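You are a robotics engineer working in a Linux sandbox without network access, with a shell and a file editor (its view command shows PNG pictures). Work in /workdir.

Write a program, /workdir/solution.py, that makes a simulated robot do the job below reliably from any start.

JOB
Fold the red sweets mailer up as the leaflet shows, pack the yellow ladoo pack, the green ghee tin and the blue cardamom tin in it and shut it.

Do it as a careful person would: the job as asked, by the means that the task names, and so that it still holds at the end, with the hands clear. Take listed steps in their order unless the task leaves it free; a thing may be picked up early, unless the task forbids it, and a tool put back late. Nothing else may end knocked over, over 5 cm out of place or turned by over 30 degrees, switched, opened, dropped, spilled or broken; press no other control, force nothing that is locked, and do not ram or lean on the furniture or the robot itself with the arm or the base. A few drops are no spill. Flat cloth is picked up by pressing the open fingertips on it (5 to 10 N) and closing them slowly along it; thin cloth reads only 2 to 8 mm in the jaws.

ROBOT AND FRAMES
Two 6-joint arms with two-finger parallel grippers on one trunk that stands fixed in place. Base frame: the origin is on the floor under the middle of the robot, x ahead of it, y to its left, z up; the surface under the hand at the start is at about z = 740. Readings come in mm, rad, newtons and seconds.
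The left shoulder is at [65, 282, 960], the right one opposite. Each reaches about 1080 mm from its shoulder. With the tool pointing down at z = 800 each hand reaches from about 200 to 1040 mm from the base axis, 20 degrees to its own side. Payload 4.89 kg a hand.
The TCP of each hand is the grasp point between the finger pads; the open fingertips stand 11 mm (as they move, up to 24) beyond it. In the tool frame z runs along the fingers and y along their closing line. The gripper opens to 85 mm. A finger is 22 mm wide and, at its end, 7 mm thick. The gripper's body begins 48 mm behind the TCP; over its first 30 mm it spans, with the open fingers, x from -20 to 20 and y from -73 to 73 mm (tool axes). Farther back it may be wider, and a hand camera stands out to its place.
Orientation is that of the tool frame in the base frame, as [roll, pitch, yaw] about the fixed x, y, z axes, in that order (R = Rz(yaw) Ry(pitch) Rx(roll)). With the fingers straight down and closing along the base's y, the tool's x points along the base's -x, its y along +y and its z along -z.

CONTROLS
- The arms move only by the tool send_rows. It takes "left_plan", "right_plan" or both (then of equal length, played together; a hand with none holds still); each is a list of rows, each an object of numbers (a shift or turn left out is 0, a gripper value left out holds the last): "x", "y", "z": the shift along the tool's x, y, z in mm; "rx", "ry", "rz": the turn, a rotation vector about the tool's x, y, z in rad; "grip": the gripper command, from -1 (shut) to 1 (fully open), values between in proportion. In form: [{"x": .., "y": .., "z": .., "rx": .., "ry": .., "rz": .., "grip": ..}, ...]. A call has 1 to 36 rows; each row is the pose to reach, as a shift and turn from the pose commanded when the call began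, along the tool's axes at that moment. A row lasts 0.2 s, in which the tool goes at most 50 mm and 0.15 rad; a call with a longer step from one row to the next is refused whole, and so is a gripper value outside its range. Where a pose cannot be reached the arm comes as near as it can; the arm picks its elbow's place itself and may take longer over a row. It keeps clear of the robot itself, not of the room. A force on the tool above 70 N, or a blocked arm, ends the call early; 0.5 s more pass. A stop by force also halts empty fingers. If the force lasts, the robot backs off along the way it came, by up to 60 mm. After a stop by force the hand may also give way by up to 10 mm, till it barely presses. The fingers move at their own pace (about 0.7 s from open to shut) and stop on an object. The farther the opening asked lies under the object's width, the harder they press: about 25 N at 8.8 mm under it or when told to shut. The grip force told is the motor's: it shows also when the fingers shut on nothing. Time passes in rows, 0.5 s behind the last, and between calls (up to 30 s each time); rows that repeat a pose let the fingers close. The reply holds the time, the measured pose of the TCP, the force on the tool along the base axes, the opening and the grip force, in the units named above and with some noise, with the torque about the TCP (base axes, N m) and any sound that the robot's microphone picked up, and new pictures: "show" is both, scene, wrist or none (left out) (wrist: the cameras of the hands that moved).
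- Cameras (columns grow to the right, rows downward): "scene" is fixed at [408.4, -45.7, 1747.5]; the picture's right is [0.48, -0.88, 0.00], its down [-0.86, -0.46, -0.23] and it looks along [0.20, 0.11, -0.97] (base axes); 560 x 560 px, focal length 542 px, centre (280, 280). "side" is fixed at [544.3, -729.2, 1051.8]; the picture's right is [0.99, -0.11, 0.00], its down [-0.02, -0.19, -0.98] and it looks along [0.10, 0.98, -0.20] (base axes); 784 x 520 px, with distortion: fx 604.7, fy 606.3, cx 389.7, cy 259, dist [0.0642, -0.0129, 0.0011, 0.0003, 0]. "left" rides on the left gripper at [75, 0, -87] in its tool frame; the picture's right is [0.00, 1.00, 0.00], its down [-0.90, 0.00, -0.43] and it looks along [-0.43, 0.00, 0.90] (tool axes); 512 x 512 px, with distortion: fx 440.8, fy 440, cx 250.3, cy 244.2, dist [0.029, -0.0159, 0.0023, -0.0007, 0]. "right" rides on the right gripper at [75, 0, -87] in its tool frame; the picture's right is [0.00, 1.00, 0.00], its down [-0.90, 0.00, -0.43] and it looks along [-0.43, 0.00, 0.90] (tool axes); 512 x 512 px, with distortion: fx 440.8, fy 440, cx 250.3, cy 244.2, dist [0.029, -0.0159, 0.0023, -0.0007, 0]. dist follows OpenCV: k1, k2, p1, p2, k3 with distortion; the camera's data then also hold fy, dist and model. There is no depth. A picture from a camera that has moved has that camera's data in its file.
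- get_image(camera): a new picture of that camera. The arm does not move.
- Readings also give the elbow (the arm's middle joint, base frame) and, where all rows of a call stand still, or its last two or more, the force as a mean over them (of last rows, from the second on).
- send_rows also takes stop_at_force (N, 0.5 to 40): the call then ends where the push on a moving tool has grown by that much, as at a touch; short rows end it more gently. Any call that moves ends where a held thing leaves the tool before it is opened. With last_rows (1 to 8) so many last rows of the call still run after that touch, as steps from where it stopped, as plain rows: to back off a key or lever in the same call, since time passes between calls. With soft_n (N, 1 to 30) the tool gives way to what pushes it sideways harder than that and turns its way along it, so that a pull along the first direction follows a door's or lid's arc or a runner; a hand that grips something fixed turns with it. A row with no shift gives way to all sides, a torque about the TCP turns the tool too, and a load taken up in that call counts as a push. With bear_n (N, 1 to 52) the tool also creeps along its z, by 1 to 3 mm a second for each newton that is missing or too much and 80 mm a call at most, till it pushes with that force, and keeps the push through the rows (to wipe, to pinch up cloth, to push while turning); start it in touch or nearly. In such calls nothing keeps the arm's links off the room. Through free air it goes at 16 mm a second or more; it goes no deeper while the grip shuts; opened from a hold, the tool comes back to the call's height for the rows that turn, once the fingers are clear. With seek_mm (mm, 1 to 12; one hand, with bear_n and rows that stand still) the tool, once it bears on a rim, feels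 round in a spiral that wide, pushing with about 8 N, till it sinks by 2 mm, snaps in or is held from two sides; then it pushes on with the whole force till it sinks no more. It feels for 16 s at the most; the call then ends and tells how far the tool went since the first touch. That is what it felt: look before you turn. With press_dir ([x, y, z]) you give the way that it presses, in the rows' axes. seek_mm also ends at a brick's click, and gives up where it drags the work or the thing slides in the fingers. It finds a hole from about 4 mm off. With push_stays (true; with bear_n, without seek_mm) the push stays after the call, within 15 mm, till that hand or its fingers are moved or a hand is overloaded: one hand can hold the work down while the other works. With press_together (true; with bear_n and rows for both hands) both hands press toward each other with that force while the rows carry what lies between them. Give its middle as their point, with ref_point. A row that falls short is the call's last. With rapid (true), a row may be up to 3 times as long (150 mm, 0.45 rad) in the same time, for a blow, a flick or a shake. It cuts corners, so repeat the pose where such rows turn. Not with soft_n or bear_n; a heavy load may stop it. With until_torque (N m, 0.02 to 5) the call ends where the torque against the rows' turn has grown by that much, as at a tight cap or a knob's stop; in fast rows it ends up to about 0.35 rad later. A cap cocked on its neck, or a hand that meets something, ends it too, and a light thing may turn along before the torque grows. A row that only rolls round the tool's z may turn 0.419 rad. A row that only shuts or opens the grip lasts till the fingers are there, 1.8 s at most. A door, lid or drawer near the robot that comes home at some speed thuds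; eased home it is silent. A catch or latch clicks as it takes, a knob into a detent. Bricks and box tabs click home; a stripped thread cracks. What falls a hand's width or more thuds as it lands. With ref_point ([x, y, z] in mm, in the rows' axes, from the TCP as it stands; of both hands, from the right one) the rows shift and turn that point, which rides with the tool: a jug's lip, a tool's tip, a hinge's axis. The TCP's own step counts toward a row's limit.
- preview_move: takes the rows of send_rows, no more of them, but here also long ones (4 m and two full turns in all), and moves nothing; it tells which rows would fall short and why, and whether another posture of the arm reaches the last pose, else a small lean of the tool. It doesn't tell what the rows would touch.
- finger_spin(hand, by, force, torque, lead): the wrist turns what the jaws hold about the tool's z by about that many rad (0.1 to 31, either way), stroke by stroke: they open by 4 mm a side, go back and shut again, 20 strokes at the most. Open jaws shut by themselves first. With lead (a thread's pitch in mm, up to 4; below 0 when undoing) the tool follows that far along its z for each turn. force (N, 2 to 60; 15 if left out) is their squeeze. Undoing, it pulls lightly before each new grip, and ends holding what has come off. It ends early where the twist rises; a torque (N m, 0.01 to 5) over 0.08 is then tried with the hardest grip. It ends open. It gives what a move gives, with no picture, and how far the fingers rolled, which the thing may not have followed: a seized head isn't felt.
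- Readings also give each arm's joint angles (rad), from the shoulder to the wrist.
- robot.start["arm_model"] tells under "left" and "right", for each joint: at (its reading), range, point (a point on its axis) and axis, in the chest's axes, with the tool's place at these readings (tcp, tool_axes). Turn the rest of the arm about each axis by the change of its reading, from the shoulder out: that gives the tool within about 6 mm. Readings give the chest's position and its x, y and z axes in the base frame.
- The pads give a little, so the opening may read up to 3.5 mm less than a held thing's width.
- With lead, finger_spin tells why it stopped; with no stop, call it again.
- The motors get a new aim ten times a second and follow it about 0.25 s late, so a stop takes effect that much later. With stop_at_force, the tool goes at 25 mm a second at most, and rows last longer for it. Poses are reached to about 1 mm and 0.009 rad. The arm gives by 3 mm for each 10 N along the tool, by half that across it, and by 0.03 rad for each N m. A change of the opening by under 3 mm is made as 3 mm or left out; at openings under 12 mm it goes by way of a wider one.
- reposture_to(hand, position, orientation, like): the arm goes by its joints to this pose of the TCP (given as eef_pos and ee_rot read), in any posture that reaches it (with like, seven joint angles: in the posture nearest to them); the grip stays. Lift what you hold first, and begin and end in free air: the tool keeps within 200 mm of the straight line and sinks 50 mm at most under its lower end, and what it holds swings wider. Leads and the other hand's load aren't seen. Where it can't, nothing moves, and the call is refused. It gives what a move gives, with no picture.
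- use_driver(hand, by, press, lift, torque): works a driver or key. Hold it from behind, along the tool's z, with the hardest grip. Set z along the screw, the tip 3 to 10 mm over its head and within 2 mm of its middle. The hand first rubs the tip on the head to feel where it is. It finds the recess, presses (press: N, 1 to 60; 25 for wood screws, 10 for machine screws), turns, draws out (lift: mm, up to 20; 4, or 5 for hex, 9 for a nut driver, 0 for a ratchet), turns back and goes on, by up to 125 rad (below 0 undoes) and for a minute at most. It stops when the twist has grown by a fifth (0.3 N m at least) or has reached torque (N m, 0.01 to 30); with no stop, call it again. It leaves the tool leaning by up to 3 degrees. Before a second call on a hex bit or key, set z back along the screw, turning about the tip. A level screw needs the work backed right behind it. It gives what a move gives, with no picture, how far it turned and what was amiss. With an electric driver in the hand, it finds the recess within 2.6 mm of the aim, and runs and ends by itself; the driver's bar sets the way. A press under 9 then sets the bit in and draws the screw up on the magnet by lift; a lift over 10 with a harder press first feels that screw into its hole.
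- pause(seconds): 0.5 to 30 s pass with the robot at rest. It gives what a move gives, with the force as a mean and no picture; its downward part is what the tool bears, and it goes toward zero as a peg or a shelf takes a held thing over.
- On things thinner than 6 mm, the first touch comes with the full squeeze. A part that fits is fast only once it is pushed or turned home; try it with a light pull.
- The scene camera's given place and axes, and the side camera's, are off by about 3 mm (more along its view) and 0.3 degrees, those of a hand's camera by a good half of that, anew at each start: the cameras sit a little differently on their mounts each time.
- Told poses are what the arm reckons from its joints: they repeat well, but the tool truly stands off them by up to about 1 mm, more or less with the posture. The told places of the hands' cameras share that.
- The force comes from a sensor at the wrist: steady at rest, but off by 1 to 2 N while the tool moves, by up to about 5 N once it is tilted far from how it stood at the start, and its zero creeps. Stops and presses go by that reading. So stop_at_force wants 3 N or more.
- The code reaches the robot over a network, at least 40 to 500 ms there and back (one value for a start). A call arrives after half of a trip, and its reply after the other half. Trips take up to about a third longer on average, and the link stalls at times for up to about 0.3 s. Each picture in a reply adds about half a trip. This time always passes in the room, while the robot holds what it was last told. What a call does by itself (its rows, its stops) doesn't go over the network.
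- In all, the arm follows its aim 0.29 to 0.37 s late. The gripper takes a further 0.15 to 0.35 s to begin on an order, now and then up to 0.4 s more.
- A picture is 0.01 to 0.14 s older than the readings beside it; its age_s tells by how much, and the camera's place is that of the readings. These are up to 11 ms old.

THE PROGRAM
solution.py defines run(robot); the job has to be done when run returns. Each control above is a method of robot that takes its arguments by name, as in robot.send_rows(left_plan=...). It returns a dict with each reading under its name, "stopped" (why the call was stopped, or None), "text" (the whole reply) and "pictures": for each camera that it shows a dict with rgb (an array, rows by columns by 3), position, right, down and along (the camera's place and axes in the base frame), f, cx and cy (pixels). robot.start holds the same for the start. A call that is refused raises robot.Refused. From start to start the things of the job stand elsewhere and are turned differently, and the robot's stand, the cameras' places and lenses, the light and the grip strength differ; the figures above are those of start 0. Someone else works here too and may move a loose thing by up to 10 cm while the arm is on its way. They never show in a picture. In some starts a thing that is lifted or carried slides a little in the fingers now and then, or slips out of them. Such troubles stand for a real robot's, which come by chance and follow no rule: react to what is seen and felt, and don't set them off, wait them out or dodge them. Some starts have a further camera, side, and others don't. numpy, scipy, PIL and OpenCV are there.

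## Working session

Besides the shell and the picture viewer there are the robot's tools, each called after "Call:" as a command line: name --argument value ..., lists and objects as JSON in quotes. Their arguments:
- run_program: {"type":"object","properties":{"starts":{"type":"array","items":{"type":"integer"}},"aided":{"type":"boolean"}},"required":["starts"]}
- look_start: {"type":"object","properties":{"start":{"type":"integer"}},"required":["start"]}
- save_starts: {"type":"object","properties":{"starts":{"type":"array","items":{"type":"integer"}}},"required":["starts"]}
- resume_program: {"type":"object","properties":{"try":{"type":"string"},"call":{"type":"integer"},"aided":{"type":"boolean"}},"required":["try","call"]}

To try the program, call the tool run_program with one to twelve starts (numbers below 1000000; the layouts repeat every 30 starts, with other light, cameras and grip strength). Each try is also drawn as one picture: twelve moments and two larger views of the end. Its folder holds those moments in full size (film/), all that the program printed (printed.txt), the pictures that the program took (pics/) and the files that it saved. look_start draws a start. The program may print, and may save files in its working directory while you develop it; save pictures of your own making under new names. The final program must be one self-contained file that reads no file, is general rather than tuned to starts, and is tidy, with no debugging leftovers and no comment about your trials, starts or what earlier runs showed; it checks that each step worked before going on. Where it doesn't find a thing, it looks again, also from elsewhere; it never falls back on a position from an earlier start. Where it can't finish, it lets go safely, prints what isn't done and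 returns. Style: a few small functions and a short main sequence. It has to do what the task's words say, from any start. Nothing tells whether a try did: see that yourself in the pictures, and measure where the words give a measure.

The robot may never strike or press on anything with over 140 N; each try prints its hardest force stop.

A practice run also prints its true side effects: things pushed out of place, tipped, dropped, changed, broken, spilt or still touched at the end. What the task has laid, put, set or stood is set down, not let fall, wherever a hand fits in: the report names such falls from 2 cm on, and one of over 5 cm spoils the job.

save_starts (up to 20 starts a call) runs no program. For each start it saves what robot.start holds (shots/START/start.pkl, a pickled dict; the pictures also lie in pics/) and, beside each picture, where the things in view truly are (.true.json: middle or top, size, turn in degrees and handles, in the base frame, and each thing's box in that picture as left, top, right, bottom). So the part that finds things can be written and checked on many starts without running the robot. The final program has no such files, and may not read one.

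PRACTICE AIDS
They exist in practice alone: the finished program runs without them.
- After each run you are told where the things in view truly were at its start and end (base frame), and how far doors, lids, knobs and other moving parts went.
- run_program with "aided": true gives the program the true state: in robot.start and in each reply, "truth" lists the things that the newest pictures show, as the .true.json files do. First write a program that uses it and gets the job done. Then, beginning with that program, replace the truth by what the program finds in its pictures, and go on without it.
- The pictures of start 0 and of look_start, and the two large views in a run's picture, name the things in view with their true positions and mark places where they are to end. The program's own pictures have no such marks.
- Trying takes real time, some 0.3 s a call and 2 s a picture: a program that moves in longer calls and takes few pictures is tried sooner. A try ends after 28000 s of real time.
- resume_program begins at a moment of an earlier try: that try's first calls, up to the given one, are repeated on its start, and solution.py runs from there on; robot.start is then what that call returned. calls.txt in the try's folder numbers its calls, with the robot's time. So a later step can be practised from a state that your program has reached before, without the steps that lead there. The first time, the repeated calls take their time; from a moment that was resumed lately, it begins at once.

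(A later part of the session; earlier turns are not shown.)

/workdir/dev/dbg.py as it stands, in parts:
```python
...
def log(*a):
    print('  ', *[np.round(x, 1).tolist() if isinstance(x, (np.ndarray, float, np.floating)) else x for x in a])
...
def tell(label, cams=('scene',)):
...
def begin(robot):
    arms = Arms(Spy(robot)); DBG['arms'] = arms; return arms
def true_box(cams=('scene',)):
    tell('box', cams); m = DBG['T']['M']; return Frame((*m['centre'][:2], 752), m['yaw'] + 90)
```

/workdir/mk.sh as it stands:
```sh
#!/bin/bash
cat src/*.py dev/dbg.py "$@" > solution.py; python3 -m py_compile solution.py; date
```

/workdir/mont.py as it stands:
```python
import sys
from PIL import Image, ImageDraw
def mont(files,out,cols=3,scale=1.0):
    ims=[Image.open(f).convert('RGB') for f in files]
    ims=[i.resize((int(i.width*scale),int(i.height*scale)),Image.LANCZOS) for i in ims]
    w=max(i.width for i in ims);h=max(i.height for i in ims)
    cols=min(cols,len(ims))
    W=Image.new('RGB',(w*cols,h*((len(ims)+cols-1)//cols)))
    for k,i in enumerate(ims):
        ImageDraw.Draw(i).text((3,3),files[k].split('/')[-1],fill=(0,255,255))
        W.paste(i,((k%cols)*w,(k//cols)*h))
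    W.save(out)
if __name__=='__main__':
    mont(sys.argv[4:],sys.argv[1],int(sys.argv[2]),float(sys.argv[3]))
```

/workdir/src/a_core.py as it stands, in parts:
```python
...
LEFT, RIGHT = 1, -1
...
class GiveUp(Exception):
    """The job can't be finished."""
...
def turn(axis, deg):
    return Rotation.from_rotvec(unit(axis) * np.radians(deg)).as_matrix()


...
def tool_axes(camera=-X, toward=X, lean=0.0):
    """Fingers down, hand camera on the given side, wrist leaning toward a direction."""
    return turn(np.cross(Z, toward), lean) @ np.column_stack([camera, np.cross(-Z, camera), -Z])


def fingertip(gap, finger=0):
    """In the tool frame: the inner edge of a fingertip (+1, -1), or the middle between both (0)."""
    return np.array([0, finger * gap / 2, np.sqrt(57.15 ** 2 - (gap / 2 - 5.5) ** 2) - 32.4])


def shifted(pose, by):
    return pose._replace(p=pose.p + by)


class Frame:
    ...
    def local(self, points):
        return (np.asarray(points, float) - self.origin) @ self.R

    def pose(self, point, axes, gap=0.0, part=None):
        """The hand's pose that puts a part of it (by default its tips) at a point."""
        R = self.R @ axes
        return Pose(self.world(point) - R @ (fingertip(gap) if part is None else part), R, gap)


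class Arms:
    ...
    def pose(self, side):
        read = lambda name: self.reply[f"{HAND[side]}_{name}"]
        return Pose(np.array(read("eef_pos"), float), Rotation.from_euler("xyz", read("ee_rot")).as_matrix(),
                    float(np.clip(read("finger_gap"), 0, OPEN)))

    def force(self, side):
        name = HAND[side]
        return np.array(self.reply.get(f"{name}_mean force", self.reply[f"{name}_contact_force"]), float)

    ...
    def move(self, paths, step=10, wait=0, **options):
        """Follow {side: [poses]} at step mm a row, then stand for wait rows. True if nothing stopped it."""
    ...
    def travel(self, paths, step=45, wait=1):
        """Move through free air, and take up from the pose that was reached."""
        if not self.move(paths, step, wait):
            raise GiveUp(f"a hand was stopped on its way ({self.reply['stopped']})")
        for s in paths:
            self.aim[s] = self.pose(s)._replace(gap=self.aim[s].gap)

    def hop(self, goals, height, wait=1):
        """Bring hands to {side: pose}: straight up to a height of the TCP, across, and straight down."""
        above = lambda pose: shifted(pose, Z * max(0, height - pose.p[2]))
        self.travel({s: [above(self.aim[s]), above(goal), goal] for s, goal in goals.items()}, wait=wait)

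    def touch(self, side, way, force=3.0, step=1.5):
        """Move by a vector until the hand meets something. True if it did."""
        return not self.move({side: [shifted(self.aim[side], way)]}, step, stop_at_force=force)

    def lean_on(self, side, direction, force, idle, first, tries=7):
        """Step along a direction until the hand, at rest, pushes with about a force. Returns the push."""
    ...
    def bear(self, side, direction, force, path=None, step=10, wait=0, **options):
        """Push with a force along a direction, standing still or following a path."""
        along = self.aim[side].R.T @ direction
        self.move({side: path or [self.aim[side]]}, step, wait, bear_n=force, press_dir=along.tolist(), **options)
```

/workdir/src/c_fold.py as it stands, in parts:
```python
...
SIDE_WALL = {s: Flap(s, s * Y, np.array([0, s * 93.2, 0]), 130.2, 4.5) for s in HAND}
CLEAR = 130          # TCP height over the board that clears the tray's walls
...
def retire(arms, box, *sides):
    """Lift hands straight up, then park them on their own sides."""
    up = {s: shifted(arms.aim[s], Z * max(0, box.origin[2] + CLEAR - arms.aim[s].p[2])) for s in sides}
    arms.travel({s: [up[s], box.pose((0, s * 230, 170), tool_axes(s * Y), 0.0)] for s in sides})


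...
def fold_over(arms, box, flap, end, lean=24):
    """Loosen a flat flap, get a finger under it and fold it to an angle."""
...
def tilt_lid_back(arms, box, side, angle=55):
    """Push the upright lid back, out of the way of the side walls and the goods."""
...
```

```bash
cd /workdir; cat src/c_fold.py; cat dev/dbg.py; cat dev/m1.py; cat dev/m3.py
```

```text
# ---------------------------------------------------------------- folding the tray

# A panel that lies flat: the hand that raises it, its outward direction, a point of its crease,
# its length from there, and the push that grips its free edge.
Flap = namedtuple("Flap", "hand out crease length push")
FRONT_WALL = Flap(RIGHT, -X, np.array([-59, -28, 0]), 63, 11.5)
BACK_EAR = {s: Flap(s, s * Y, np.array([83, s * 90, 0]), 54.5, 5) for s in HAND}
SIDE_WALL = {s: Flap(s, s * Y, np.array([0, s * 93.2, 0]), 130.2, 4.5) for s in HAND}
CLEAR = 130          # TCP height over the board that clears the tray's walls
HOOK = 44.0          # opening of a hand that works with its outer finger alone


def hold(arms, box, side, spot, lean=20, force=28):
    """Press the mailer on the board with one hand's shut fingertips, and leave the hand there."""
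    axes = tool_axes(side * Y, side * Y, lean)
    arms.hop({side: box.pose((*spot, 15), axes)}, box.origin[2] + CLEAR, wait=2)
    idle = arms.force(side)
    if not arms.touch(side, -16 * Z, 4, step=2.5):
        raise GiveUp("the mailer's floor is not where it was seen")
    arms.bear(side, -Z, force, wait=4, push_stays=True)
    slack = (arms.force(side) - idle) * (1, 1, 0) / STIFFNESS
    arms.bear(side, -Z, force, [shifted(arms.aim[side], slack)], wait=3, push_stays=True)


def retire(arms, box, *sides):
    """Lift hands straight up, then park them on their own sides."""
    up = {s: shifted(arms.aim[s], Z * max(0, box.origin[2] + CLEAR - arms.aim[s].p[2])) for s in sides}
    arms.travel({s: [up[s], box.pose((0, s * 230, 170), tool_axes(s * Y), 0.0)] for s in sides})


def behind(box, flap, angle, lean, depth=0.0, beyond=0.0):
    """The half-open hand with its outer finger's pad behind a flap, the tip a depth past the flap's free edge."""
    axes = tool_axes(-X if flap.out[1] else flap.hand * Y, flap.out, lean)
    ray, back = flap.out * cos(angle) + Z * sin(angle), flap.out * sin(angle) - Z * cos(angle)
    edge = flap.crease + 1.5 * (Z + back) + ray * (flap.length + beyond)
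    return box.pose(edge + depth * (axes[:, 2] if angle + lean < 90 else -ray), axes, HOOK,
                    fingertip(HOOK, np.sign(axes[:, 1] @ flap.out)))


def loosen(arms, box, flap, angle=28):
    """Lift a flat flap by the friction of a pad on its edge, so that it stays a little off the board.

    Returns how far the edge and the board were felt from where they were seen."""
    side, inward = flap.hand, -box.R @ flap.out
    arms.hop({side: shifted(behind(box, flap, 0, 8, beyond=4), 3 * Z)}, box.origin[2] + CLEAR, wait=3)
    idle = arms.force(side)
    arms.lean_on(side, -Z, 1.8, idle, first=3.5)
    push = arms.lean_on(side, inward, flap.push + 1, idle, first=6)
    offset = arms.aim[side].p - behind(box, flap, 0, 8).p
    felt = offset - inward * push / STIFFNESS + 0.5 * Z
    log("loosen", push, box.R.T @ offset)
    arms.move({side: [shifted(behind(box, flap, a, 8, beyond=-a * flap.push / 250), offset) for a in np.linspace(0, angle, 9)[1:]]}, step=6, wait=1)
    tell("lifted")
    arms.travel({side: [shifted(arms.aim[side], -16 * inward)]}, wait=0)
    return felt


def fold_over(arms, box, flap, end, lean=24):
    """Loosen a flat flap, get a finger under it and fold it to an angle."""
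    side, felt = flap.hand, loosen(arms, box, flap)
    arms.move({side: [shifted(behind(box, flap, 0, lean, beyond=6), felt + 2.6 * Z)]}, step=12, wait=1)
    tell("loose")
    arc = [shifted(behind(box, flap, a, lean, np.clip(a / 5 + 3, 5, 13), -0.7), felt)
           for a in np.linspace(8, end, 22)]
    arms.move({side: arc[:6]}, step=12, wait=1)
    tell("hooked")
    arms.move({side: arc[6:]}, step=12, wait=2)
    tell("folded")
    arms.move({side: arc[-3:6:-2] + [shifted(arc[7], box.R @ flap.out * 15)]}, step=30)


def fold_front_ear(arms, box, side, wall=72):
    """Sweep one finger round an ear of the raised front wall, and squeeze the ear against the wall."""
    up, inner = -X * cos(wall) + Z * sin(wall), X * sin(wall) + Z * cos(wall)

    def at(depth, y, height=26, gap=36):
        point = -59 * X + 1.5 * Z + depth * inner + side * y * Y + height * up
        return box.pose(point, tool_axes(side * Y, -X, 90 - wall), gap)

    def round_ear(a):
        reach, finger = np.interp(a, (0, 45, 80), (40, 36, 25)), np.interp(a, (70, 110), (13, 0))
        return at(reach * sin(a) - 1.5 * cos(a) - finger - 18, 101 + reach * cos(a) + 1.5 * sin(a))

    sweep = [round_ear(a) for a in range(-10, 151, 10)] + [at(-8, 60)]
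    arms.hop({side: at(-62, 141, 42)}, box.origin[2] + CLEAR, wait=0)
    arms.move({side: sweep[:7]}, step=12, wait=1)
    tell("50")
    arms.move({side: sweep[7:]}, step=12, wait=1)
    tell("swept")
    arms.move({side: [at(2, 58, gap=20), at(2, 58, gap=7)]}, wait=3)
    tell("squeezed")
    arms.move({side: [at(2, 58, gap=20)] * 2 + sweep[:7:-1]}, step=20)


def raise_back_wall(arms, box):
    """Pinch the left back ear, swing the wall up by it and press the ear on the floor."""
    def at(angle, gap):
        spot = np.array([59, 90, 1.5]) + turn(Y, -angle) @ np.array([44, 0, 34])
        return box.pose(spot, tool_axes(-X, X, 62 - angle), gap, part=np.zeros(3))

    arms.hop({LEFT: shifted(at(0, 40), 45 * Z)}, box.origin[2] + CLEAR, wait=0)
    arms.move({LEFT: [at(0, 40)]}, step=15, wait=1)
    arms.move({LEFT: [at(0, 0)]}, wait=3)
    log("gap", arms.pose(LEFT).gap)
    tell("pinched")
    arms.move({LEFT: [at(a, 0) for a in range(6, 46, 6)]}, wait=1)
    tell("42")
    arms.move({LEFT: [at(a, 0) for a in (*range(48, 91, 6), 92)]}, wait=1)
    tell("90")
    arms.bear(LEFT, -Z, 20, wait=8, push_stays=True)


def tilt_lid_back(arms, box, side, angle=55):
    """Push the upright lid back, out of the way of the side walls and the goods."""
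    axes = tool_axes(-X, -X, 25)
    arc = [box.pose((46 + 92 * sin(a), side * 35, 66 + 92 * cos(a) + 8 * sin(a)), axes) for a in np.linspace(-12, angle, 9)]
    arms.hop({side: arc[0]}, arc[0].p[2] + 10, wait=0)
    arms.move({side: arc}, step=20, wait=1)
    tell("tilted")
    arms.move({side: arc[-2:0:-2]}, step=40)


def roll_wall(arms, box, side):
    """Stand a side wall up, turn its inner half over the ears and pinch its tabs into the slots."""
    out = side * Y

    def at(y, z, lean=20, gap=62):
        return box.pose(-8 * X + out * y + Z * z, tool_axes(-X, out, lean), gap, fingertip(gap, -side))

    def over(angle, *hand):
        y = 91 - 7 * sin(angle / 2) - 46 * sin(angle) + 1.5 * cos(angle) + 5 * (angle < 90)
        return at(y, 64.5 + 7 * cos(angle / 2) + 46 * cos(angle) + 1.5 * sin(angle), *hand)

    stand = [at(93 + 130 * cos(a) + 10, 130 * sin(a) - 18) for a in range(35, 86, 10)]
    arms.hop({side: shifted(stand[0], box.R @ out * 20)}, box.origin[2] + CLEAR, wait=0)
    arms.move({side: stand + [over(0)]}, step=20, wait=1)
    tell("stood")
    arms.move({side: [over(a) for a in range(10, 51, 10)]}, wait=1)
    tell("50")
    arms.move({side: [over(a) for a in range(60, 101, 10)]}, wait=1)
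    tell("100", ("scene", "side"))
    arms.move({side: [over(*hand) for hand in ((110, 18, 58), (120, 15, 53), (130, 12, 47), (140, 8, 40), (150, 4, 33))]}, wait=3)
    tell("150", ("scene", "side"))
    pinch = box.pose(-8 * X + out * 89.7 + 24 * Z, tool_axes(), 0.0)
    arms.move({side: [at(72, 24, 2, 26)] + [pinch._replace(gap=g) for g in (14, 6, 0)]}, wait=4)
    log("pinch", arms.pose(side).gap)
    tell("pinched", ("scene", "side"))
    arms.move({side: [pinch._replace(gap=40)]}, wait=3)
    tell("let go", ("scene", "side"))


# ---- debug
import os
DBG = {}
def log(*a):
    print('  ', *[np.round(x, 1).tolist() if isinstance(x, (np.ndarray, float, np.floating)) else x for x in a])
def truth(r):
    return {t['name'].replace('red sweets mailer', 'M').strip(): t for t in r.get('truth', [])}
class Spy:
    def __init__(s, robot): s.r = robot; s.n = 0; s.start = robot.start; s.Refused = getattr(robot, 'Refused', Exception)
    def __getattr__(s, name):
        f = getattr(s.r, name)
        def g(**k):
            r = f(**k); s.n += 1
            extra = [l for l in r.get('text', '').split('\n') if l and not l.startswith(('t:', 'left_', 'right_', 'chest', 'left joints', 'right joints', 'truth', 'stops so far'))]
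            if extra and name != 'get_image' and not (len(extra) == 1 and 'as much as was asked' in extra[0]): print(f'   msg[{s.n}]:', ' | '.join(extra)[:260])
            if 'passed its limit' in str(r.get('stopped')): raise GiveUp('force stop')
            return r
        return g
def tell(label, cams=('scene',)):
    arms = DBG['arms']
    if DBG.get('quiet'): return print(f'[{arms.robot.n}] {label}')
    T = {}
    for c in cams: T.update(truth(arms.robot.get_image(camera=c)))
    DBG['T'] = T
    ang = ' '.join(f"{''.join(w[0] for w in n.split()[1:]) if n != 'M lid' else 'lid'}={t['now']:.0f}" for n, t in sorted(T.items()) if 'now' in t and abs(t['now']) > 1.5)
    m = T.get('M', {})
    hs = ' '.join(f"{HAND[h][0].upper()}{np.round(arms.force(h), 0).astype(int).tolist()}" for h in HAND).replace(', ', ',')
    print(f"[{arms.robot.n}] {label}: M{[int(v) for v in m.get('centre', [])]} y{m.get('yaw')} t{m.get('tilt')} {ang} | {hs}".replace(', ', ','))
def begin(robot):
    arms = Arms(Spy(robot)); DBG['arms'] = arms; return arms
def true_box(cams=('scene',)):
    tell('box', cams); m = DBG['T']['M']; return Frame((*m['centre'][:2], 752), m['yaw'] + 90)


def run(robot):
    arms = begin(robot); box = DBG.get('box') or true_box()
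    retire(arms, box, LEFT, RIGHT)
    hold(arms, box, LEFT, (35, 14), 28); tell('held')
    fold_over(arms, box, FRONT_WALL, 142); box = DBG.get('box') or true_box()
    fold_front_ear(arms, box, RIGHT); tell('rest')
    fold_over(arms, box, BACK_EAR[RIGHT], 170); tell('rest')
    retire(arms, box, LEFT, RIGHT)
    hold(arms, box, RIGHT, (30, -25), 20)
    fold_front_ear(arms, box, LEFT); tell('rest')
    fold_over(arms, box, BACK_EAR[LEFT], 170); tell('rest')
    retire(arms, box, LEFT)
    hold(arms, box, RIGHT, (-8, -30), 15)
    raise_back_wall(arms, box); tell('held')
    tilt_lid_back(arms, box, RIGHT); tell('rest')
    fold_over(arms, box, SIDE_WALL[RIGHT], 88); tell('rest')
    roll_wall(arms, box, RIGHT)
    retire(arms, box, RIGHT); tell('end', ('scene', 'side', 'right'))


def run(robot):
    arms = begin(robot); box = DBG.get('box') or true_box()
    fold_front_ear(arms, box, RIGHT); tell('rest')
    fold_over(arms, box, BACK_EAR[RIGHT], 170); tell('rest')
    retire(arms, box, LEFT, RIGHT)
    hold(arms, box, RIGHT, (30, -25), 20)
    fold_front_ear(arms, box, LEFT); tell('rest')
    fold_over(arms, box, BACK_EAR[LEFT], 170); tell('rest')
    retire(arms, box, LEFT)
    hold(arms, box, RIGHT, (-8, -30), 15)
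    raise_back_wall(arms, box); tell('held')
    tilt_lid_back(arms, box, RIGHT); tell('rest')
    fold_over(arms, box, SIDE_WALL[RIGHT], 88); tell('rest')
    roll_wall(arms, box, RIGHT)
    retire(arms, box, RIGHT); tell('end', ('scene', 'side', 'right'))
```

```bash
cd /workdir; cat runs/023_start0/printed.txt | cut -c1-260; ls runs/023_start0 runs/023_start0/pics | tail -40; ls v | tail -30
```

```text
[1] box: M[604,219,753] y-88.0 t0 fw=72 | L[1,3,27] R[0,0,0]
[4] 50: M[604,219,753] y-88.0 t0 fw=79 rfe=40 | L[0,2,27] R[-2,-2,-1]
[6] swept: M[604,219,753] y-88.0 t0 fw=64 rfe=165 | L[0,3,27] R[0,-1,0]
[8] squeezed: M[604,219,753] y-88.0 t0 fw=70 rfe=172 | L[0,3,27] R[3,0,1]
[10] rest: M[604,219,753] y-88.0 t0 fw=62 rfe=96 | L[1,3,27] R[-1,1,0]
   loosen 5.3 [0.1, 3.4, 0.2]
[18] lifted: M[604,219,753] y-88.0 t0 fw=62 rbe=28 rfe=96 | L[0,3,27] R[0,-4,0]
[21] loose: M[604,219,753] y-88.0 t0 fw=62 rbe=8 | L[0,4,27] R[-1,0,6]
[23] hooked: M[604,219,753] y-88.0 t0 fw=62 rbe=48 rfe=96 | L[0,3,28] R[0,-2,-1]
[25] folded: M[604,219,753] y-88.0 t0 fw=62 rbe=170 | L[0,3,27] R[0,-1,1]
[27] rest: M[604,219,753] y-88.0 t0 fw=62 rbe=90 | L[0,3,27] R[0,0,-1]
[35] 50: M[603,219,753] y-88.0 t0 fw=77 lfe=40 rbe=90 rfe=96 | L[0,1,0] R[-3,-2,29]
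[37] swept: M[603,219,753] y-88.0 t0 fw=64 lfe=162 rbe=90 rfe=96 | L[1,0,0] R[-3,-2,28]
[39] squeezed: M[603,219,753] y-88.0 t0 fw=72 lfe=172 rbe=90 rfe=96 | L[0,0,-1] R[-3,-2,29]
[41] rest: M[603,219,753] y-88.0 t0 fw=63 lfe=96 rbe=90 rfe=96 | L[0,0,0] R[-2,-2,28]
   loosen 5.9 [0.9, -3.5, -0.8]
[48] lifted: M[603,219,753] y-88.0 t0 fw=63 lbe=27 rbe=90 rfe=96 | L[0,4,1] R[-2,-1,29]
[51] loose: M[603,219,753] y-88.0 t0 fw=63 lbe=8 rbe=90 rfe=96 | L[-1,0,2] R[-2,-2,29]
[53] hooked: M[603,219,753] y-88.0 t0 fw=63 lbe=47 rbe=90 rfe=96 | L[-1,2,2] R[-2,-2,28]
[55] folded: M[604,219,753] y-88.0 t0 fw=63 lbe=171 rbe=90 rfe=96 | L[-1,0,3] R[-2,-1,28]
[57] rest: M[604,219,753] y-88.0 t0 fw=63 lbe=90 rbe=90 rfe=96 | L[0,0,2] R[-2,-1,28]
   gap 2.9
[66] pinched: M[603,219,753] y-88.0 t0 fw=63 lbe=90 rbe=90 rfe=96 | L[-3,-2,3] R[-5,-3,29]
[68] 42: M[603,219,754] y-87.0 t0 bw=38 fw=63 lbe=89 lfe=96 rbe=90 rfe=96 | L[2,-1,-8] R[-6,0,27]
[70] 90: M[603,219,753] y-87.0 t0 bw=87 fw=63 lbe=90 lfe=96 rbe=90 rfe=96 | L[3,-2,1] R[-4,2,28]
[72] held: M[603,219,753] y-87.0 t0 bw=87 fw=63 lbe=90 lfe=96 rbe=90 rfe=96 | L[-1,0,11] R[-3,2,28]
[75] tilted: M[606,218,753] y-86.0 t0 bw=87 fw=63 lbe=88 lfe=96 lid=-42 | L[0,0,13] R[-2,1,2]
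[77] rest: M[607,217,753] y-85.0 t0 bw=87 fw=63 lbe=88 lfe=96 lid=-19 | L[-2,0,12] R[0,0,-1]
   loosen 2.3 [-1.1, 8.8, 3.4]
[92] lifted: M[607,217,754] y-85.0 t0 bw=87 lbe=88 lfe=96 rbe=90 rfe=96 | L[-1,0,12] R[-1,0,0]
[95] loose: M[607,217,754] y-86.0 t0 bw=87 lbe=88 lfe=96 rfe=96 | L[-2,0,12] R[-1,0,0]
[97] hooked: M[607,217,754] y-86.0 t0 bw=87 lbe=88 lfe=96 rfe=96 | L[-1,0,12] R[0,0,0]
[99] folded: M[607,217,754] y-86.0 t0 bw=87 lbe=88 lfe=96 lid=-19 rbe=90 rfe=96 | L[-2,0,12] R[-1,-1,-1]
[101] rest: M[607,217,754] y-86.0 t0 bw=87 lbe=88 lfe=96 rfe=96 | L[-2,0,11] R[-1,0,-1]
[104] stood: M[607,217,754] y-86.0 t0 bw=87 lbe=88 lfe=96 rbe=90 rfe=96 | L[-1,0,12] R[-1,0,0]
[106] 50: M[607,217,754] y-86.0 t0 bw=87 lbe=88 lfe=96 rbe=90 rfe=96 | L[-2,0,12] R[-1,0,0]
[109] 100: M[607,217,754] y-86.0 t0 bw=87 fw=63 lbe=88 lfe=96 rbe=90 rfe=96 | L[-1,0,12] R[0,0,0]
[112] 150: M[607,217,754] y-86.0 t0 bw=87 fw=63 lbe=88 lfe=96 rbe=90 rfe=96 | L[-1,0,12] R[-1,1,0]
   pinch 3.6
[115] pinched: M[607,217,754] y-86.0 t0 bw=87 lbe=88 lfe=96 rbe=90 rfe=92 | L[-1,0,11] R[-3,-2,0]
[118] let go: M[606,217,754] y-86.0 t0 bw=87 lbe=88 lfe=96 rbe=90 rfe=91 | L[-1,0,11] R[-2,1,0]
[122] end: M[606,217,754] y-86.0 t0 bw=88 fw=64 lbe=88 lfe=96 lid=-19 rbe=90 | L[-1,0,11] R[0,1,0]
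119_scene.json
119_scene.png
121_scene.json
121_scene.png
138_scene.json
138_scene.png
141_scene.json
141_scene.png
143_scene.json
143_scene.png
145_scene.json
145_scene.png
147_scene.json
147_scene.png
150_scene.json
150_scene.png
152_scene.json
152_scene.png
154_scene.json
154_scene.png
155_side.json
155_side.png
157_scene.json
157_scene.png
158_side.json
158_side.png
160_scene.json
160_scene.png
161_side.json
161_side.png
163_scene.json
163_scene.png
164_side.json
164_side.png
166_scene.json
166_scene.png
167_side.json
167_side.png
168_right.json
168_right.png
a.png
b.png
m.png
scene_0.png
scene_12.png
scene_18.png
scene_24.png
scene_6.png
```

View /workdir/start0/pics/000_scene.png

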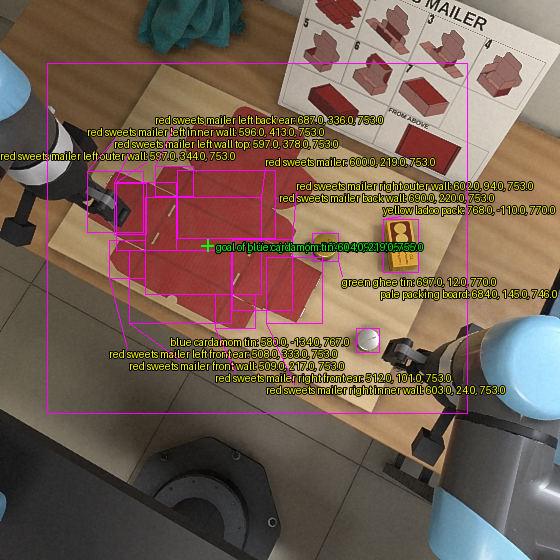

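```bash
cd /workdir; python3 mont.py v/m.png 2 1.0 runs/023_start0/pics/166_scene.png runs/023_start0/pics/167_side.png; python3 - <<'E'
import pickle,json,glob
for s in (0,):
    T=json.load(open(glob.glob(f'shots/{s}/pics/*scene.true.json')[0]))
    print(json.dumps(T)[:3000])
E
```

```text
{"time_s": 0.0, "things": [{"name": "red sweets mailer", "centre": [600.0, 219.0, 753.0], "size": [186.0, 118.0, 3.0], "yaw": -89.0, "tilt": 0, "foot_top_z": [752.0, 755.0], "box": [145, 197, 261, 294]}, {"name": "yellow ladoo pack", "centre": [768.0, -110.0, 770.0], "size": [88.0, 46.0, 36.0], "yaw": 34.0, "tilt": 0, "foot_top_z": [752.0, 788.0], "box": [383, 219, 418, 272]}, {"name": "red sweets mailer inside", "top": [604.0, 219.0, 755.0], "size": [142.0, 91.0], "yaw": -89.0}, {"name": "green ghee tin", "centre": [697.0, 12.0, 770.0], "size": [46.0, 46.0, 36.0], "yaw": 160.0, "tilt": 0, "foot_top_z": [752.0, 788.0], "box": [312, 233, 338, 261]}, {"name": "blue cardamom tin", "centre": [580.0, -134.0, 767.0], "size": [40.0, 40.0, 30.0], "yaw": -45.0, "tilt": 0, "foot_top_z": [752.0, 782.0], "box": [356, 328, 379, 352]}, {"name": "red sweets mailer left front ear", "centre": [508.0, 333.0, 753.0], "handles": [[512.0, 354.0, 753.0]], "moves": "turns", "axis": [1.0, 0.02, 0.0], "pivot": [507.0, 307.0, 753.0], "now": -0.0, "shut_open": [90.0, 0.0], "box": [109, 240, 145, 278]}, {"name": "red sweets mailer front wall", "centre": [509.0, 217.0, 753.0], "moves": "turns", "axis": [-0.02, 1.0, 0.0], "pivot": [541.0, 217.0, 753.0], "now": 0.0, "shut_open": [90.0, 0.0], "box": [129, 250, 231, 323]}, {"name": "red sweets mailer left outer wall", "centre": [597.0, 344.0, 753.0], "moves": "turns", "axis": [1.0, 0.02, 0.0], "pivot": [598.0, 312.0, 753.0], "now": 0.0, "shut_open": [90.0, 0.0], "box":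 [116, 182, 176, 250]}, {"name": "red sweets mailer left wall top", "centre": [597.0, 378.0, 753.0], "moves": "turns", "axis": [1.0, 0.02, 0.0], "pivot": [597.0, 375.0, 753.0], "now": -0.0, "shut_open": [90.0, 0.0], "box": [114, 183, 146, 234]}, {"name": "red sweets mailer left inner wall", "centre": [596.0, 413.0, 753.0], "handles": [[596.0, 436.0, 753.0]], "moves": "turns", "axis": [1.0, 0.02, 0.0], "pivot": [597.0, 382.0, 753.0], "now": -0.0, "shut_open": [90.0, 0.0], "box": [87, 171, 143, 232]}, {"name": "red sweets mailer left back ear", "centre": [687.0, 336.0, 753.0], "handles": [[682.0, 357.0, 753.0]], "moves": "turns", "axis": [1.0, 0.02, 0.0], "pivot": [689.0, 310.0, 753.0], "now": 0.0, "shut_open": [90.0, 0.0], "box": [155, 166, 193, 196]}, {"name": "red sweets mailer back wall", "centre": [690.0, 220.0, 753.0], "moves": "turns", "axis": [0.02, -1.0, 0.0], "pivot": [658.0, 220.0, 753.0], "now": -0.0, "shut_open": [90.0, 0.0], "box": [177, 170, 275, 238]}, {"name": "red sweets mailer right front ear", "centre": [512.0, 101.0, 753.0], "handles": [[517.0, 80.0, 753.0]], "moves": "turns", "axis": [-1.0, -0.02, 0.0], "pivot": [510.0, 127.0, 753.0], "now": -0.0, "shut_open": [90.0, 0.0], "box": [215, 294, 255, 328]}, {"name": "red sweets mailer right outer wall", "centre": [602.0, 94.0, 753.0], "moves": "turns", "axis": [-1.0, -0.02, 0.0], "pivot": [601.0, 125.0, 753.0], "now": 0.0, "shut_open": [90.0, 0.0], "box": [232, 239, 292, 310]}, {"name": "pale packing
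```

View /workdir/v/m.png

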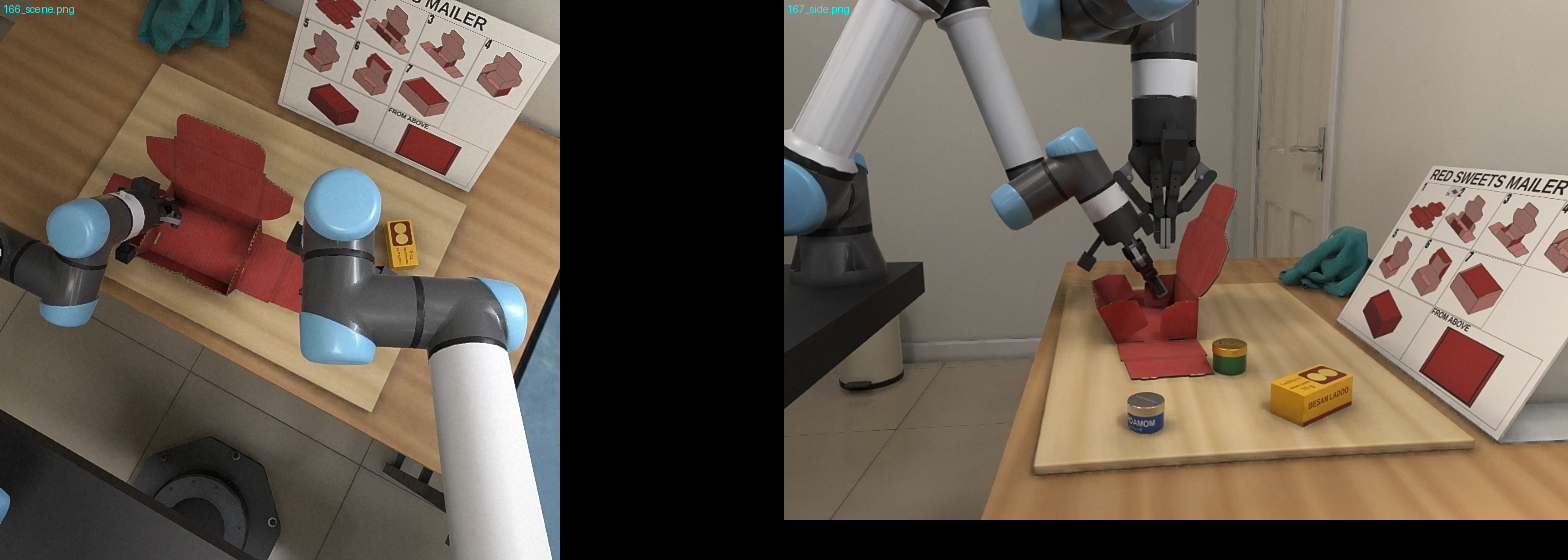

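```bash
cd /workdir; grep -l "161" runs/*/printed.txt; for f in $(grep -l "=161" runs/*/printed.txt); do echo $f; cut -c1-220 $f | tail -22; done; ls runs/023_start0; cat runs/023_start0/calls.txt | sed -n 1,12p | cut -c1-200
```

```text
runs/012_start0/printed.txt
runs/012_start0/printed.txt
inner 0.3 9 4 X -116.8 z0 0.4 [-119.    26.1    0.3] [0.5, 0.9, 5.4, 9.4] -> [-118.    26.    11.5] [-8.2  0.8 -2.2]
side 0.3 9 1.5 X -117.1 z0 -0.2 [-120.    25.7   -0.4] [0.7, 0.9, 6.3, 9.2] -> [-119.1   25.6   10.4] [-8.8  1.2 -1.6]
side 0.3 9 4 X -116.8 z0 -0.4 [-120.1   26.3   -0.2] [0.6, 1.5, 7.1, 7.2, 9.5] -> [-118.8   26.4   10.3] [-9.7 -0.8 -1.4]
side 1 9 1.5 X -116.9 z0 0.4 [-119.8   26.2    0.4] [0.3, 0.2, 5.6, 8.9] -> [-118.7   26.    10.5] [-7.8 -2.2 -2.2]
side 0.3 6 1.5 X -118.6 z0 -0.1 [-1.196e+02  2.580e+01 -1.000e-01] [0.7, 1.1, 6.7] -> [-116.7   25.8   12.2] [-2.7 -0.4 -1.1]
side 0.3 13 1.5 X -115.0 z0 -0.3 [-119.7   26.1   -0.7] [0.2, -0.5, 5.0, 11.5, 11.6, 13.5] -> [-118.3   26.     9. ] [-12.3   0.9  -0.7]
sidein 0.3 9 1.5 X -116.6 z0 -0.3 [-119.5   25.7   -0.6] [0.4, 1.5, 4.9, 8.4] -> [-118.6   25.8    9.6] [-10.1  -0.7  -1.1]
side 0.3 9 1.5 X -116.9 z0 -0.2 [-119.2   26.2   -0.5] [0.1, 0.3, 5.8, 8.6] -> [-112.7   26.1   27.5] [-11.4  -1.    0.8]
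[127] 30: M[603, 219, 753] y-89.0 t0 fw=26 | L[476.2, 243.0, 804.2] F[-11.4, -1.0, 0.8] g0
[129] 40: M[604, 219, 753] y-89.0 t0 fw=8 | L[494.0, 243.3, 806.3] F[-0.5, -0.4, 0.4] g0
[131] 60: M[604, 219, 753] y-89.0 t0 fw=8 | L[509.6, 243.6, 811.1] F[-0.4, -0.1, 0.3] g0
[133] rel: M[604, 219, 753] y-89.0 t0 fw=8 | L[454.4, 242.5, 788.0] F[0.1, -0.0, 0.2] g0
[135] 90: M[616, 219, 753] y-90.0 t0 fw=75 | L[527.9, 243.6, 821.2] F[-4.0, -1.0, 1.2] g0
[137] rel: M[616, 219, 753] y-90.0 t0 fw=36 | L[454.6, 242.6, 806.2] F[-0.1, 0.2, 1.0] g0
[139] 120: M[615, 219, 753] y-90.0 t0 fw=111 | L[563.5, 244.0, 826.7] F[-3.6, -0.9, 1.7] g0
[141] rel: M[615, 219, 753] y-90.0 t0 fw=57 | L[464.9, 242.6, 821.4] F[0.1, -0.2, 0.5] g0
[143] 150: M[615, 219, 753] y-90.0 t0 fw=139 lfe=-8 rfe=-8 | L[579.6, 244.2, 809.1] F[-4.1, 0.0, 8.2] g0
[145] rel: M[615, 219, 753] y-90.0 t0 fw=72 lfe=-1 rfe=-1 | L[464.1, 242.3, 830.8] F[0.3, -0.3, 0.8] g0
[146] wait: M[615, 219, 753] y-90.0 t0 fw=72 lfe=-1 rfe=-1 | L[464.1, 242.3, 830.8] F[0.3, -0.3, 0.8] g0
[148] 180: M[615, 219, 753] y-90.0 t0 fw=161 lfe=-77 rfe=-77 | L[588.0, 244.4, 793.1] F[-11.8, 0.5, 30.4] g0
[150] rel: M[615, 219, 753] y-90.0 t0 fw=84 lfe=-37 rfe=-37 | L[464.6, 242.5, 841.5] F[0.2, -0.2, 0.5] g0
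[151] wait: M[614, 219, 753] y-90.0 t0 fw=84 lfe=-37 rfe=-37 | L[464.6, 242.5, 841.5] F[0.2, -0.2, 0.5] g0
calls.txt
film
film.png
pics
printed.txt
solution.py
1 0.1 s get_image
2 3.7 s send_rows
3 6.7 s send_rows
4 8.4 s send_rows
5 10.2 s send_rows
6 11.7 s send_rows
7 11.8 s get_image
8 15.3 s send_rows
9 16.7 s send_rows
10 18.1 s send_rows
11 19.4 s send_rows
12 20.8 s send_rows
```

```bash
cd /workdir
python3 - <<'E'
s=open('src/c_fold.py').read()
s=s.replace('''    arms.bear(LEFT, -Z, 20, wait=8, push_stays=True)
''','''    arms.lean_on(LEFT, -Z, 22, arms.force(LEFT), first=3)
''')
s=s.replace('''def roll_wall(''','''def press_ears(arms, box, side, gap=14):
    """Draw the front wall upright by its ear, and hold both walls by the two ears of one side."""
    def at(wall):
        spot = np.array([-59, side * 88, 1.5]) + turn(Y, wall) @ np.array([-50, 0, 44.5])
        return box.pose(spot + (gap / 2 + 4.7) * X, tool_axes(side * Y), gap)

    arms.hop({side: shifted(at(62), 9 * Z)}, box.origin[2] + CLEAR, wait=2)
    if not arms.touch(side, -16 * Z, 3, step=2.5):
        raise GiveUp("the front ear is not where it was seen")
    tell("on ear")
    arms.bear(side, -Z, 8, wait=3)
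    sunk = (arms.aim[side].p - at(62).p) * Z
    arms.bear(side, -Z, 8, [shifted(at(a), sunk) for a in (*range(64, 92, 2), 93)], wait=3)
    tell("drawn")
    arms.bear(side, -Z, 26, wait=5, push_stays=True)
    log("ears at", box.local(arms.pose(side).p) - Z * fingertip(gap)[2])


def let_go(arms, side, gap=24, back=45):
    """Open the jaws and draw the hand back along its fingers."""
    opened = arms.pose(side)._replace(gap=gap)
    arms.move({side: [opened]}, wait=3)
    arms.travel({side: [shifted(opened, -back * opened.R[:, 2])]}, wait=0)


def roll_wall(''')
open('src/c_fold.py','w').write(s)
E
cat > dev/m2.py <<'E'


def run(robot):
    arms = begin(robot); box = true_box()
    arms.aim[LEFT] = arms.aim[LEFT]._replace(gap=0)
    log(arms.lean_on(LEFT, -Z, 24, np.zeros(3), first=3)); tell('pressed')
    tilt_lid_back(arms, box, RIGHT); box = true_box()
    press_ears(arms, box, RIGHT); tell('ears', ('scene', 'side'))
    let_go(arms, LEFT); box = true_box()
    fold_over(arms, box, SIDE_WALL[LEFT], 88); tell('rest', ('scene', 'side'))
    roll_wall(arms, box, LEFT)
    retire(arms, box, LEFT); tell('end', ('scene', 'side', 'left'))
E
./mk.sh dev/m2.py
```

```text
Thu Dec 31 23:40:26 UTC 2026
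```

Call:
resume_program --try "023_start0" --call 72 --aided true

```text
start 0: the program ran to its end; ended at 209 s after 64 calls; force stops 0; side effects: mailer right front ear is still touched; picture: runs/024_start0/film.png
truly, at the start (base frame, mm): red sweets mailer middle [600.0, 219.0, 753.0], turned -89.0 degrees; yellow ladoo pack middle [768.0, -110.0, 770.0], turned 34.0 degrees; red sweets mailer inside top [604.0, 219.0, 755.0], turned -89.0 degrees; green ghee tin middle [697.0, 12.0, 770.0], turned 160.0 degrees; blue cardamom tin middle [580.0, -134.0, 767.0], turned -45.0 degrees; red sweets mailer left front ear middle [508.0, 333.0, 753.0], turned to -0.0 degrees (shut 90.0, open 0.0); red sweets mailer front wall middle [509.0, 217.0, 753.0], turned to 0.0 degrees (shut 90.0, open 0.0); red sweets mailer left outer wall middle [597.0, 344.0, 753.0], turned to 0.0 degrees (shut 90.0, open 0.0); red sweets mailer left wall top middle [597.0, 378.0, 753.0], turned to -0.0 degrees (shut 90.0, open 0.0); red sweets mailer left inner wall middle [596.0, 413.0, 753.0], turned to -0.0 degrees (shut 90.0, open 0.0); red sweets mailer left back ear middle [687.0, 336.0, 753.0], turned to 0.0 degrees (shut 90.0, open 0.0); red sweets mailer back wall middle [690.0, 220.0, 753.0], turned to -0.0 degrees (shut 90.0, open 0.0); red sweets mailer right front ear middle [512.0, 101.0, 753.0], turned to -0.0 degrees (shut 90.0, open 0.0); red sweets mailer right outer wall middle [602.0, 94.0, 753.0], turned to 0.0 degrees (shut 90.0, open 0.0); pale packing board middle [684.0, 145.0, 746.0], turned -89.0 degrees; red sweets mailer right inner wall middle [603.0, 24.0, 753.0], turned to -0.0 degrees (shut 90.0, open 0.0)
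truly, at the end (base frame, mm): red sweets mailer middle [605.0, 199.0, 753.0], turned -89.0 degrees; yellow ladoo pack middle [767.0, -111.0, 770.0], turned 34.0 degrees; red sweets mailer inside top [609.0, 200.0, 755.0], turned -89.0 degrees; green ghee tin middle [698.0, 13.0, 770.0], turned 162.0 degrees; blue cardamom tin middle [580.0, -134.0, 767.0], turned -45.0 degrees; red sweets mailer right front ear middle [576.0, 112.0, 783.0], turned to 97.1 degrees (shut 90.0, open 0.0); red sweets mailer right outer wall middle [608.0, 74.0, 754.0], turned to 0.1 degrees (shut 90.0, open 0.0); red sweets mailer right back ear middle [697.0, 111.0, 780.0], turned to 89.4 degrees (shut 90.0, open 0.0); red sweets mailer right wall top middle [609.0, 40.0, 754.0], turned to -0.0 degrees (shut 90.0, open 0.0); pale packing board middle [684.0, 145.0, 746.0], turned -89.0 degrees; red sweets mailer front wall middle [548.0, 198.0, 785.0], turned to 92.3 degrees (shut 90.0, open 0.0); red sweets mailer right inner wall middle [610.0, 5.0, 754.0], turned to -0.0 degrees (shut 90.0, open 0.0); red sweets mailer back wall middle [696.0, 202.0, 753.0], turned to 0.0 degrees (shut 90.0, open 0.0); red sweets mailer left front ear middle [572.0, 288.0, 783.0], turned to 92.0 degrees (shut 90.0, open 0.0); red sweets mailer right lid wing middle [788.0, 98.0, 754.0], turned to 0.0 degrees (shut 90.0, open 0.0); red sweets mailer left inner wall middle [601.0, 394.0, 754.0], turned to 0.1 degrees (shut 90.0, open 0.0)
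truly, parts that move: red sweets mailer left front ear turns from 90 (shut) to 0 (open) degrees: -0 at the start, -0.8 to 172 on the way, 92 at the end; red sweets mailer front wall turns from 90 (shut) to 0 (open) degrees: 0 at the start, 0 to 92.3 on the way, 92.3 at the end; red sweets mailer left outer wall turns from 90 (shut) to 0 (open) degrees: 0 at the start, 0 to 0.2 on the way, 0 at the end; red sweets mailer left wall top turns from 90 (shut) to 0 (open) degrees: -0 at the start, -0 to -0 on the way, -0 at the end; red sweets mailer left inner wall turns from 90 (shut) to 0 (open) degrees: -0 at the start, -0 to 0.1 on the way, 0.1 at the end; red sweets mailer left back ear turns from 90 (shut) to 0 (open) degrees: 0 at the start, -0.1 to 0.1 on the way, 0 at the end; red sweets mailer back wall turns from 90 (shut) to 0 (open) degrees: -0 at the start, -0 to -0 on the way, 0 at the end; red sweets mailer right front ear turns from 90 (shut) to 0 (open) degrees: -0 at the start, -0.8 to 172 on the way, 97.1 at the end
[1] box: M[603,219,753] y-88.0 t0 fw=63 rbe=90 rfe=96 | L[0,4,2] R[-2,-1,28]
   24.8
[9] pressed: M[603,211,753] y-89.0 t0 fw=63 rbe=90 rfe=96 | L[-1,24,25] R[-4,-12,27]
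[12] tilted: M[606,201,753] y-88.0 t0 lfe=96 rbe=90 | L[-1,9,27] R[0,0,0]
[14] box: M[606,201,753] y-88.0 t0 fw=63 lfe=96 rbe=90 rfe=96 | L[-2,8,28] R[0,0,0]
[17] on ear: M[606,199,753] y-89.0 t0 fw=64 rbe=90 rfe=97 | L[0,1,4] R[0,0,0]
[20] drawn: M[606,199,753] y-89.0 t0 fw=92 rbe=90 rfe=97 | L[0,0,2] R[0,0,7]
   ears at [1.7, -86.8, 32.5]
[23] ears: M[606,199,753] y-89.0 t0 fw=92 rbe=90 rfe=97 | L[0,1,2] R[0,-1,16]
[26] box: M[606,199,753] y-89.0 t0 fw=92 rbe=90 rfe=97 | L[0,0,0] R[2,0,26]
   loosen 5.3 [-0.6, -2.3, -0.7]
[33] lifted: M[606,199,753] y-89.0 t0 fw=92 lfe=96 rbe=90 rfe=97 | L[0,0,0] R[1,-1,26]
[36] loose: M[606,199,753] y-89.0 t0 fw=92 rbe=90 rfe=97 | L[0,0,2] R[1,0,26]
[38] hooked: M[606,199,753] y-89.0 t0 fw=92 lfe=96 rbe=90 rfe=97 | L[-1,0,1] R[1,0,26]
[40] folded: M[606,199,753] y-89.0 t0 fw=92 lfe=96 rbe=90 rfe=97 | L[0,0,2] R[1,0,26]
[43] rest: M[606,199,753] y-89.0 t0 fw=92 lfe=96 rbe=90 rfe=97 | L[0,0,2] R[1,0,26]
[46] stood: M[606,199,753] y-89.0 t0 fw=92 lfe=96 rbe=90 rfe=97 | L[1,0,1] R[1,0,26]
[48] 50: M[606,199,753] y-89.0 t0 fw=92 lfe=96 rbe=90 rfe=97 | L[0,0,3] R[1,0,26]
[51] 100: M[606,199,753] y-89.0 t0 fw=92 lfe=96 rbe=90 rfe=98 | L[0,0,1] R[1,0,26]
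[54] 150: M[606,199,753] y-89.0 t0 fw=92 lfe=96 rbe=90 rfe=98 | L[0,0,0] R[1,0,26]
   pinch 3.2
[57] pinched: M[605,199,753] y-89.0 t0 fw=92 lfe=92 rbe=90 rfe=97 | L[0,-6,2] R[2,0,25]
[60] let go: M[605,199,753] y-89.0 t0 fw=92 lfe=92 rbe=90 rfe=97 | L[1,-1,0] R[1,0,26]
[64] end: M[605,199,753] y-89.0 t0 fw=92 lfe=92 rbe=89 rfe=97 | L[-1,-1,0] R[2,0,25]
```

```bash
cd /workdir; wc -l runs/023_start0/calls.txt runs/024_start0/calls.txt; sed -n '26,30p;70,73p;92,106p' runs/023_start0/calls.txt | tr '\n' ';'; echo; ls runs; grep -n "press_ears" src/c_fold.py
```

```text
 149 runs/023_start0/calls.txt
 136 runs/024_start0/calls.txt
 285 total
26 41.7 s send_rows;27 41.9 s get_image;28 42.0 s get_image;29 44.2 s send_rows;30 47.0 s send_rows;70 118.9 s send_rows;71 120.3 s send_rows;72 121.6 s send_rows;73 123.0 s send_rows;92 156.3 s send_rows;93 156.4 s get_image;94 158.8 s send_rows;95 158.9 s get_image;96 161.7 s send_rows;97 161.8 s get_image;98 164.4 s send_rows;99 164.5 s get_image;100 168.7 s send_rows;101 171.5 s send_rows;102 171.6 s get_image;103 173.2 s send_rows;104 173.3 s get_image;105 176.5 s send_rows;106 177.8 s send_rows;
003_start0
004_start0
005_start0
006_start0
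007_start0
008_start0
009_start0
010_start0
011_start0
012_start0
013_start0
014_start0
015_start0
016_start0
017_start0
018_start0
019_start0
020_start0
021_start0
022_start0
023_start0
024_start0
125:def press_ears(arms, box, side, gap=14):
```

```bash
cd /workdir; sed -i 's/^def begin(robot):/def begin(robot, first=0):/; s/    arms = Arms(Spy(robot)); DBG/    arms = Arms(Spy(robot)); arms.robot.n = first; DBG/' dev/dbg.py; sed -i 's/begin(robot);/begin(robot, 99);/' dev/m2.py; ./mk.sh dev/m2.py
```

```text
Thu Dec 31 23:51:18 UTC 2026
```

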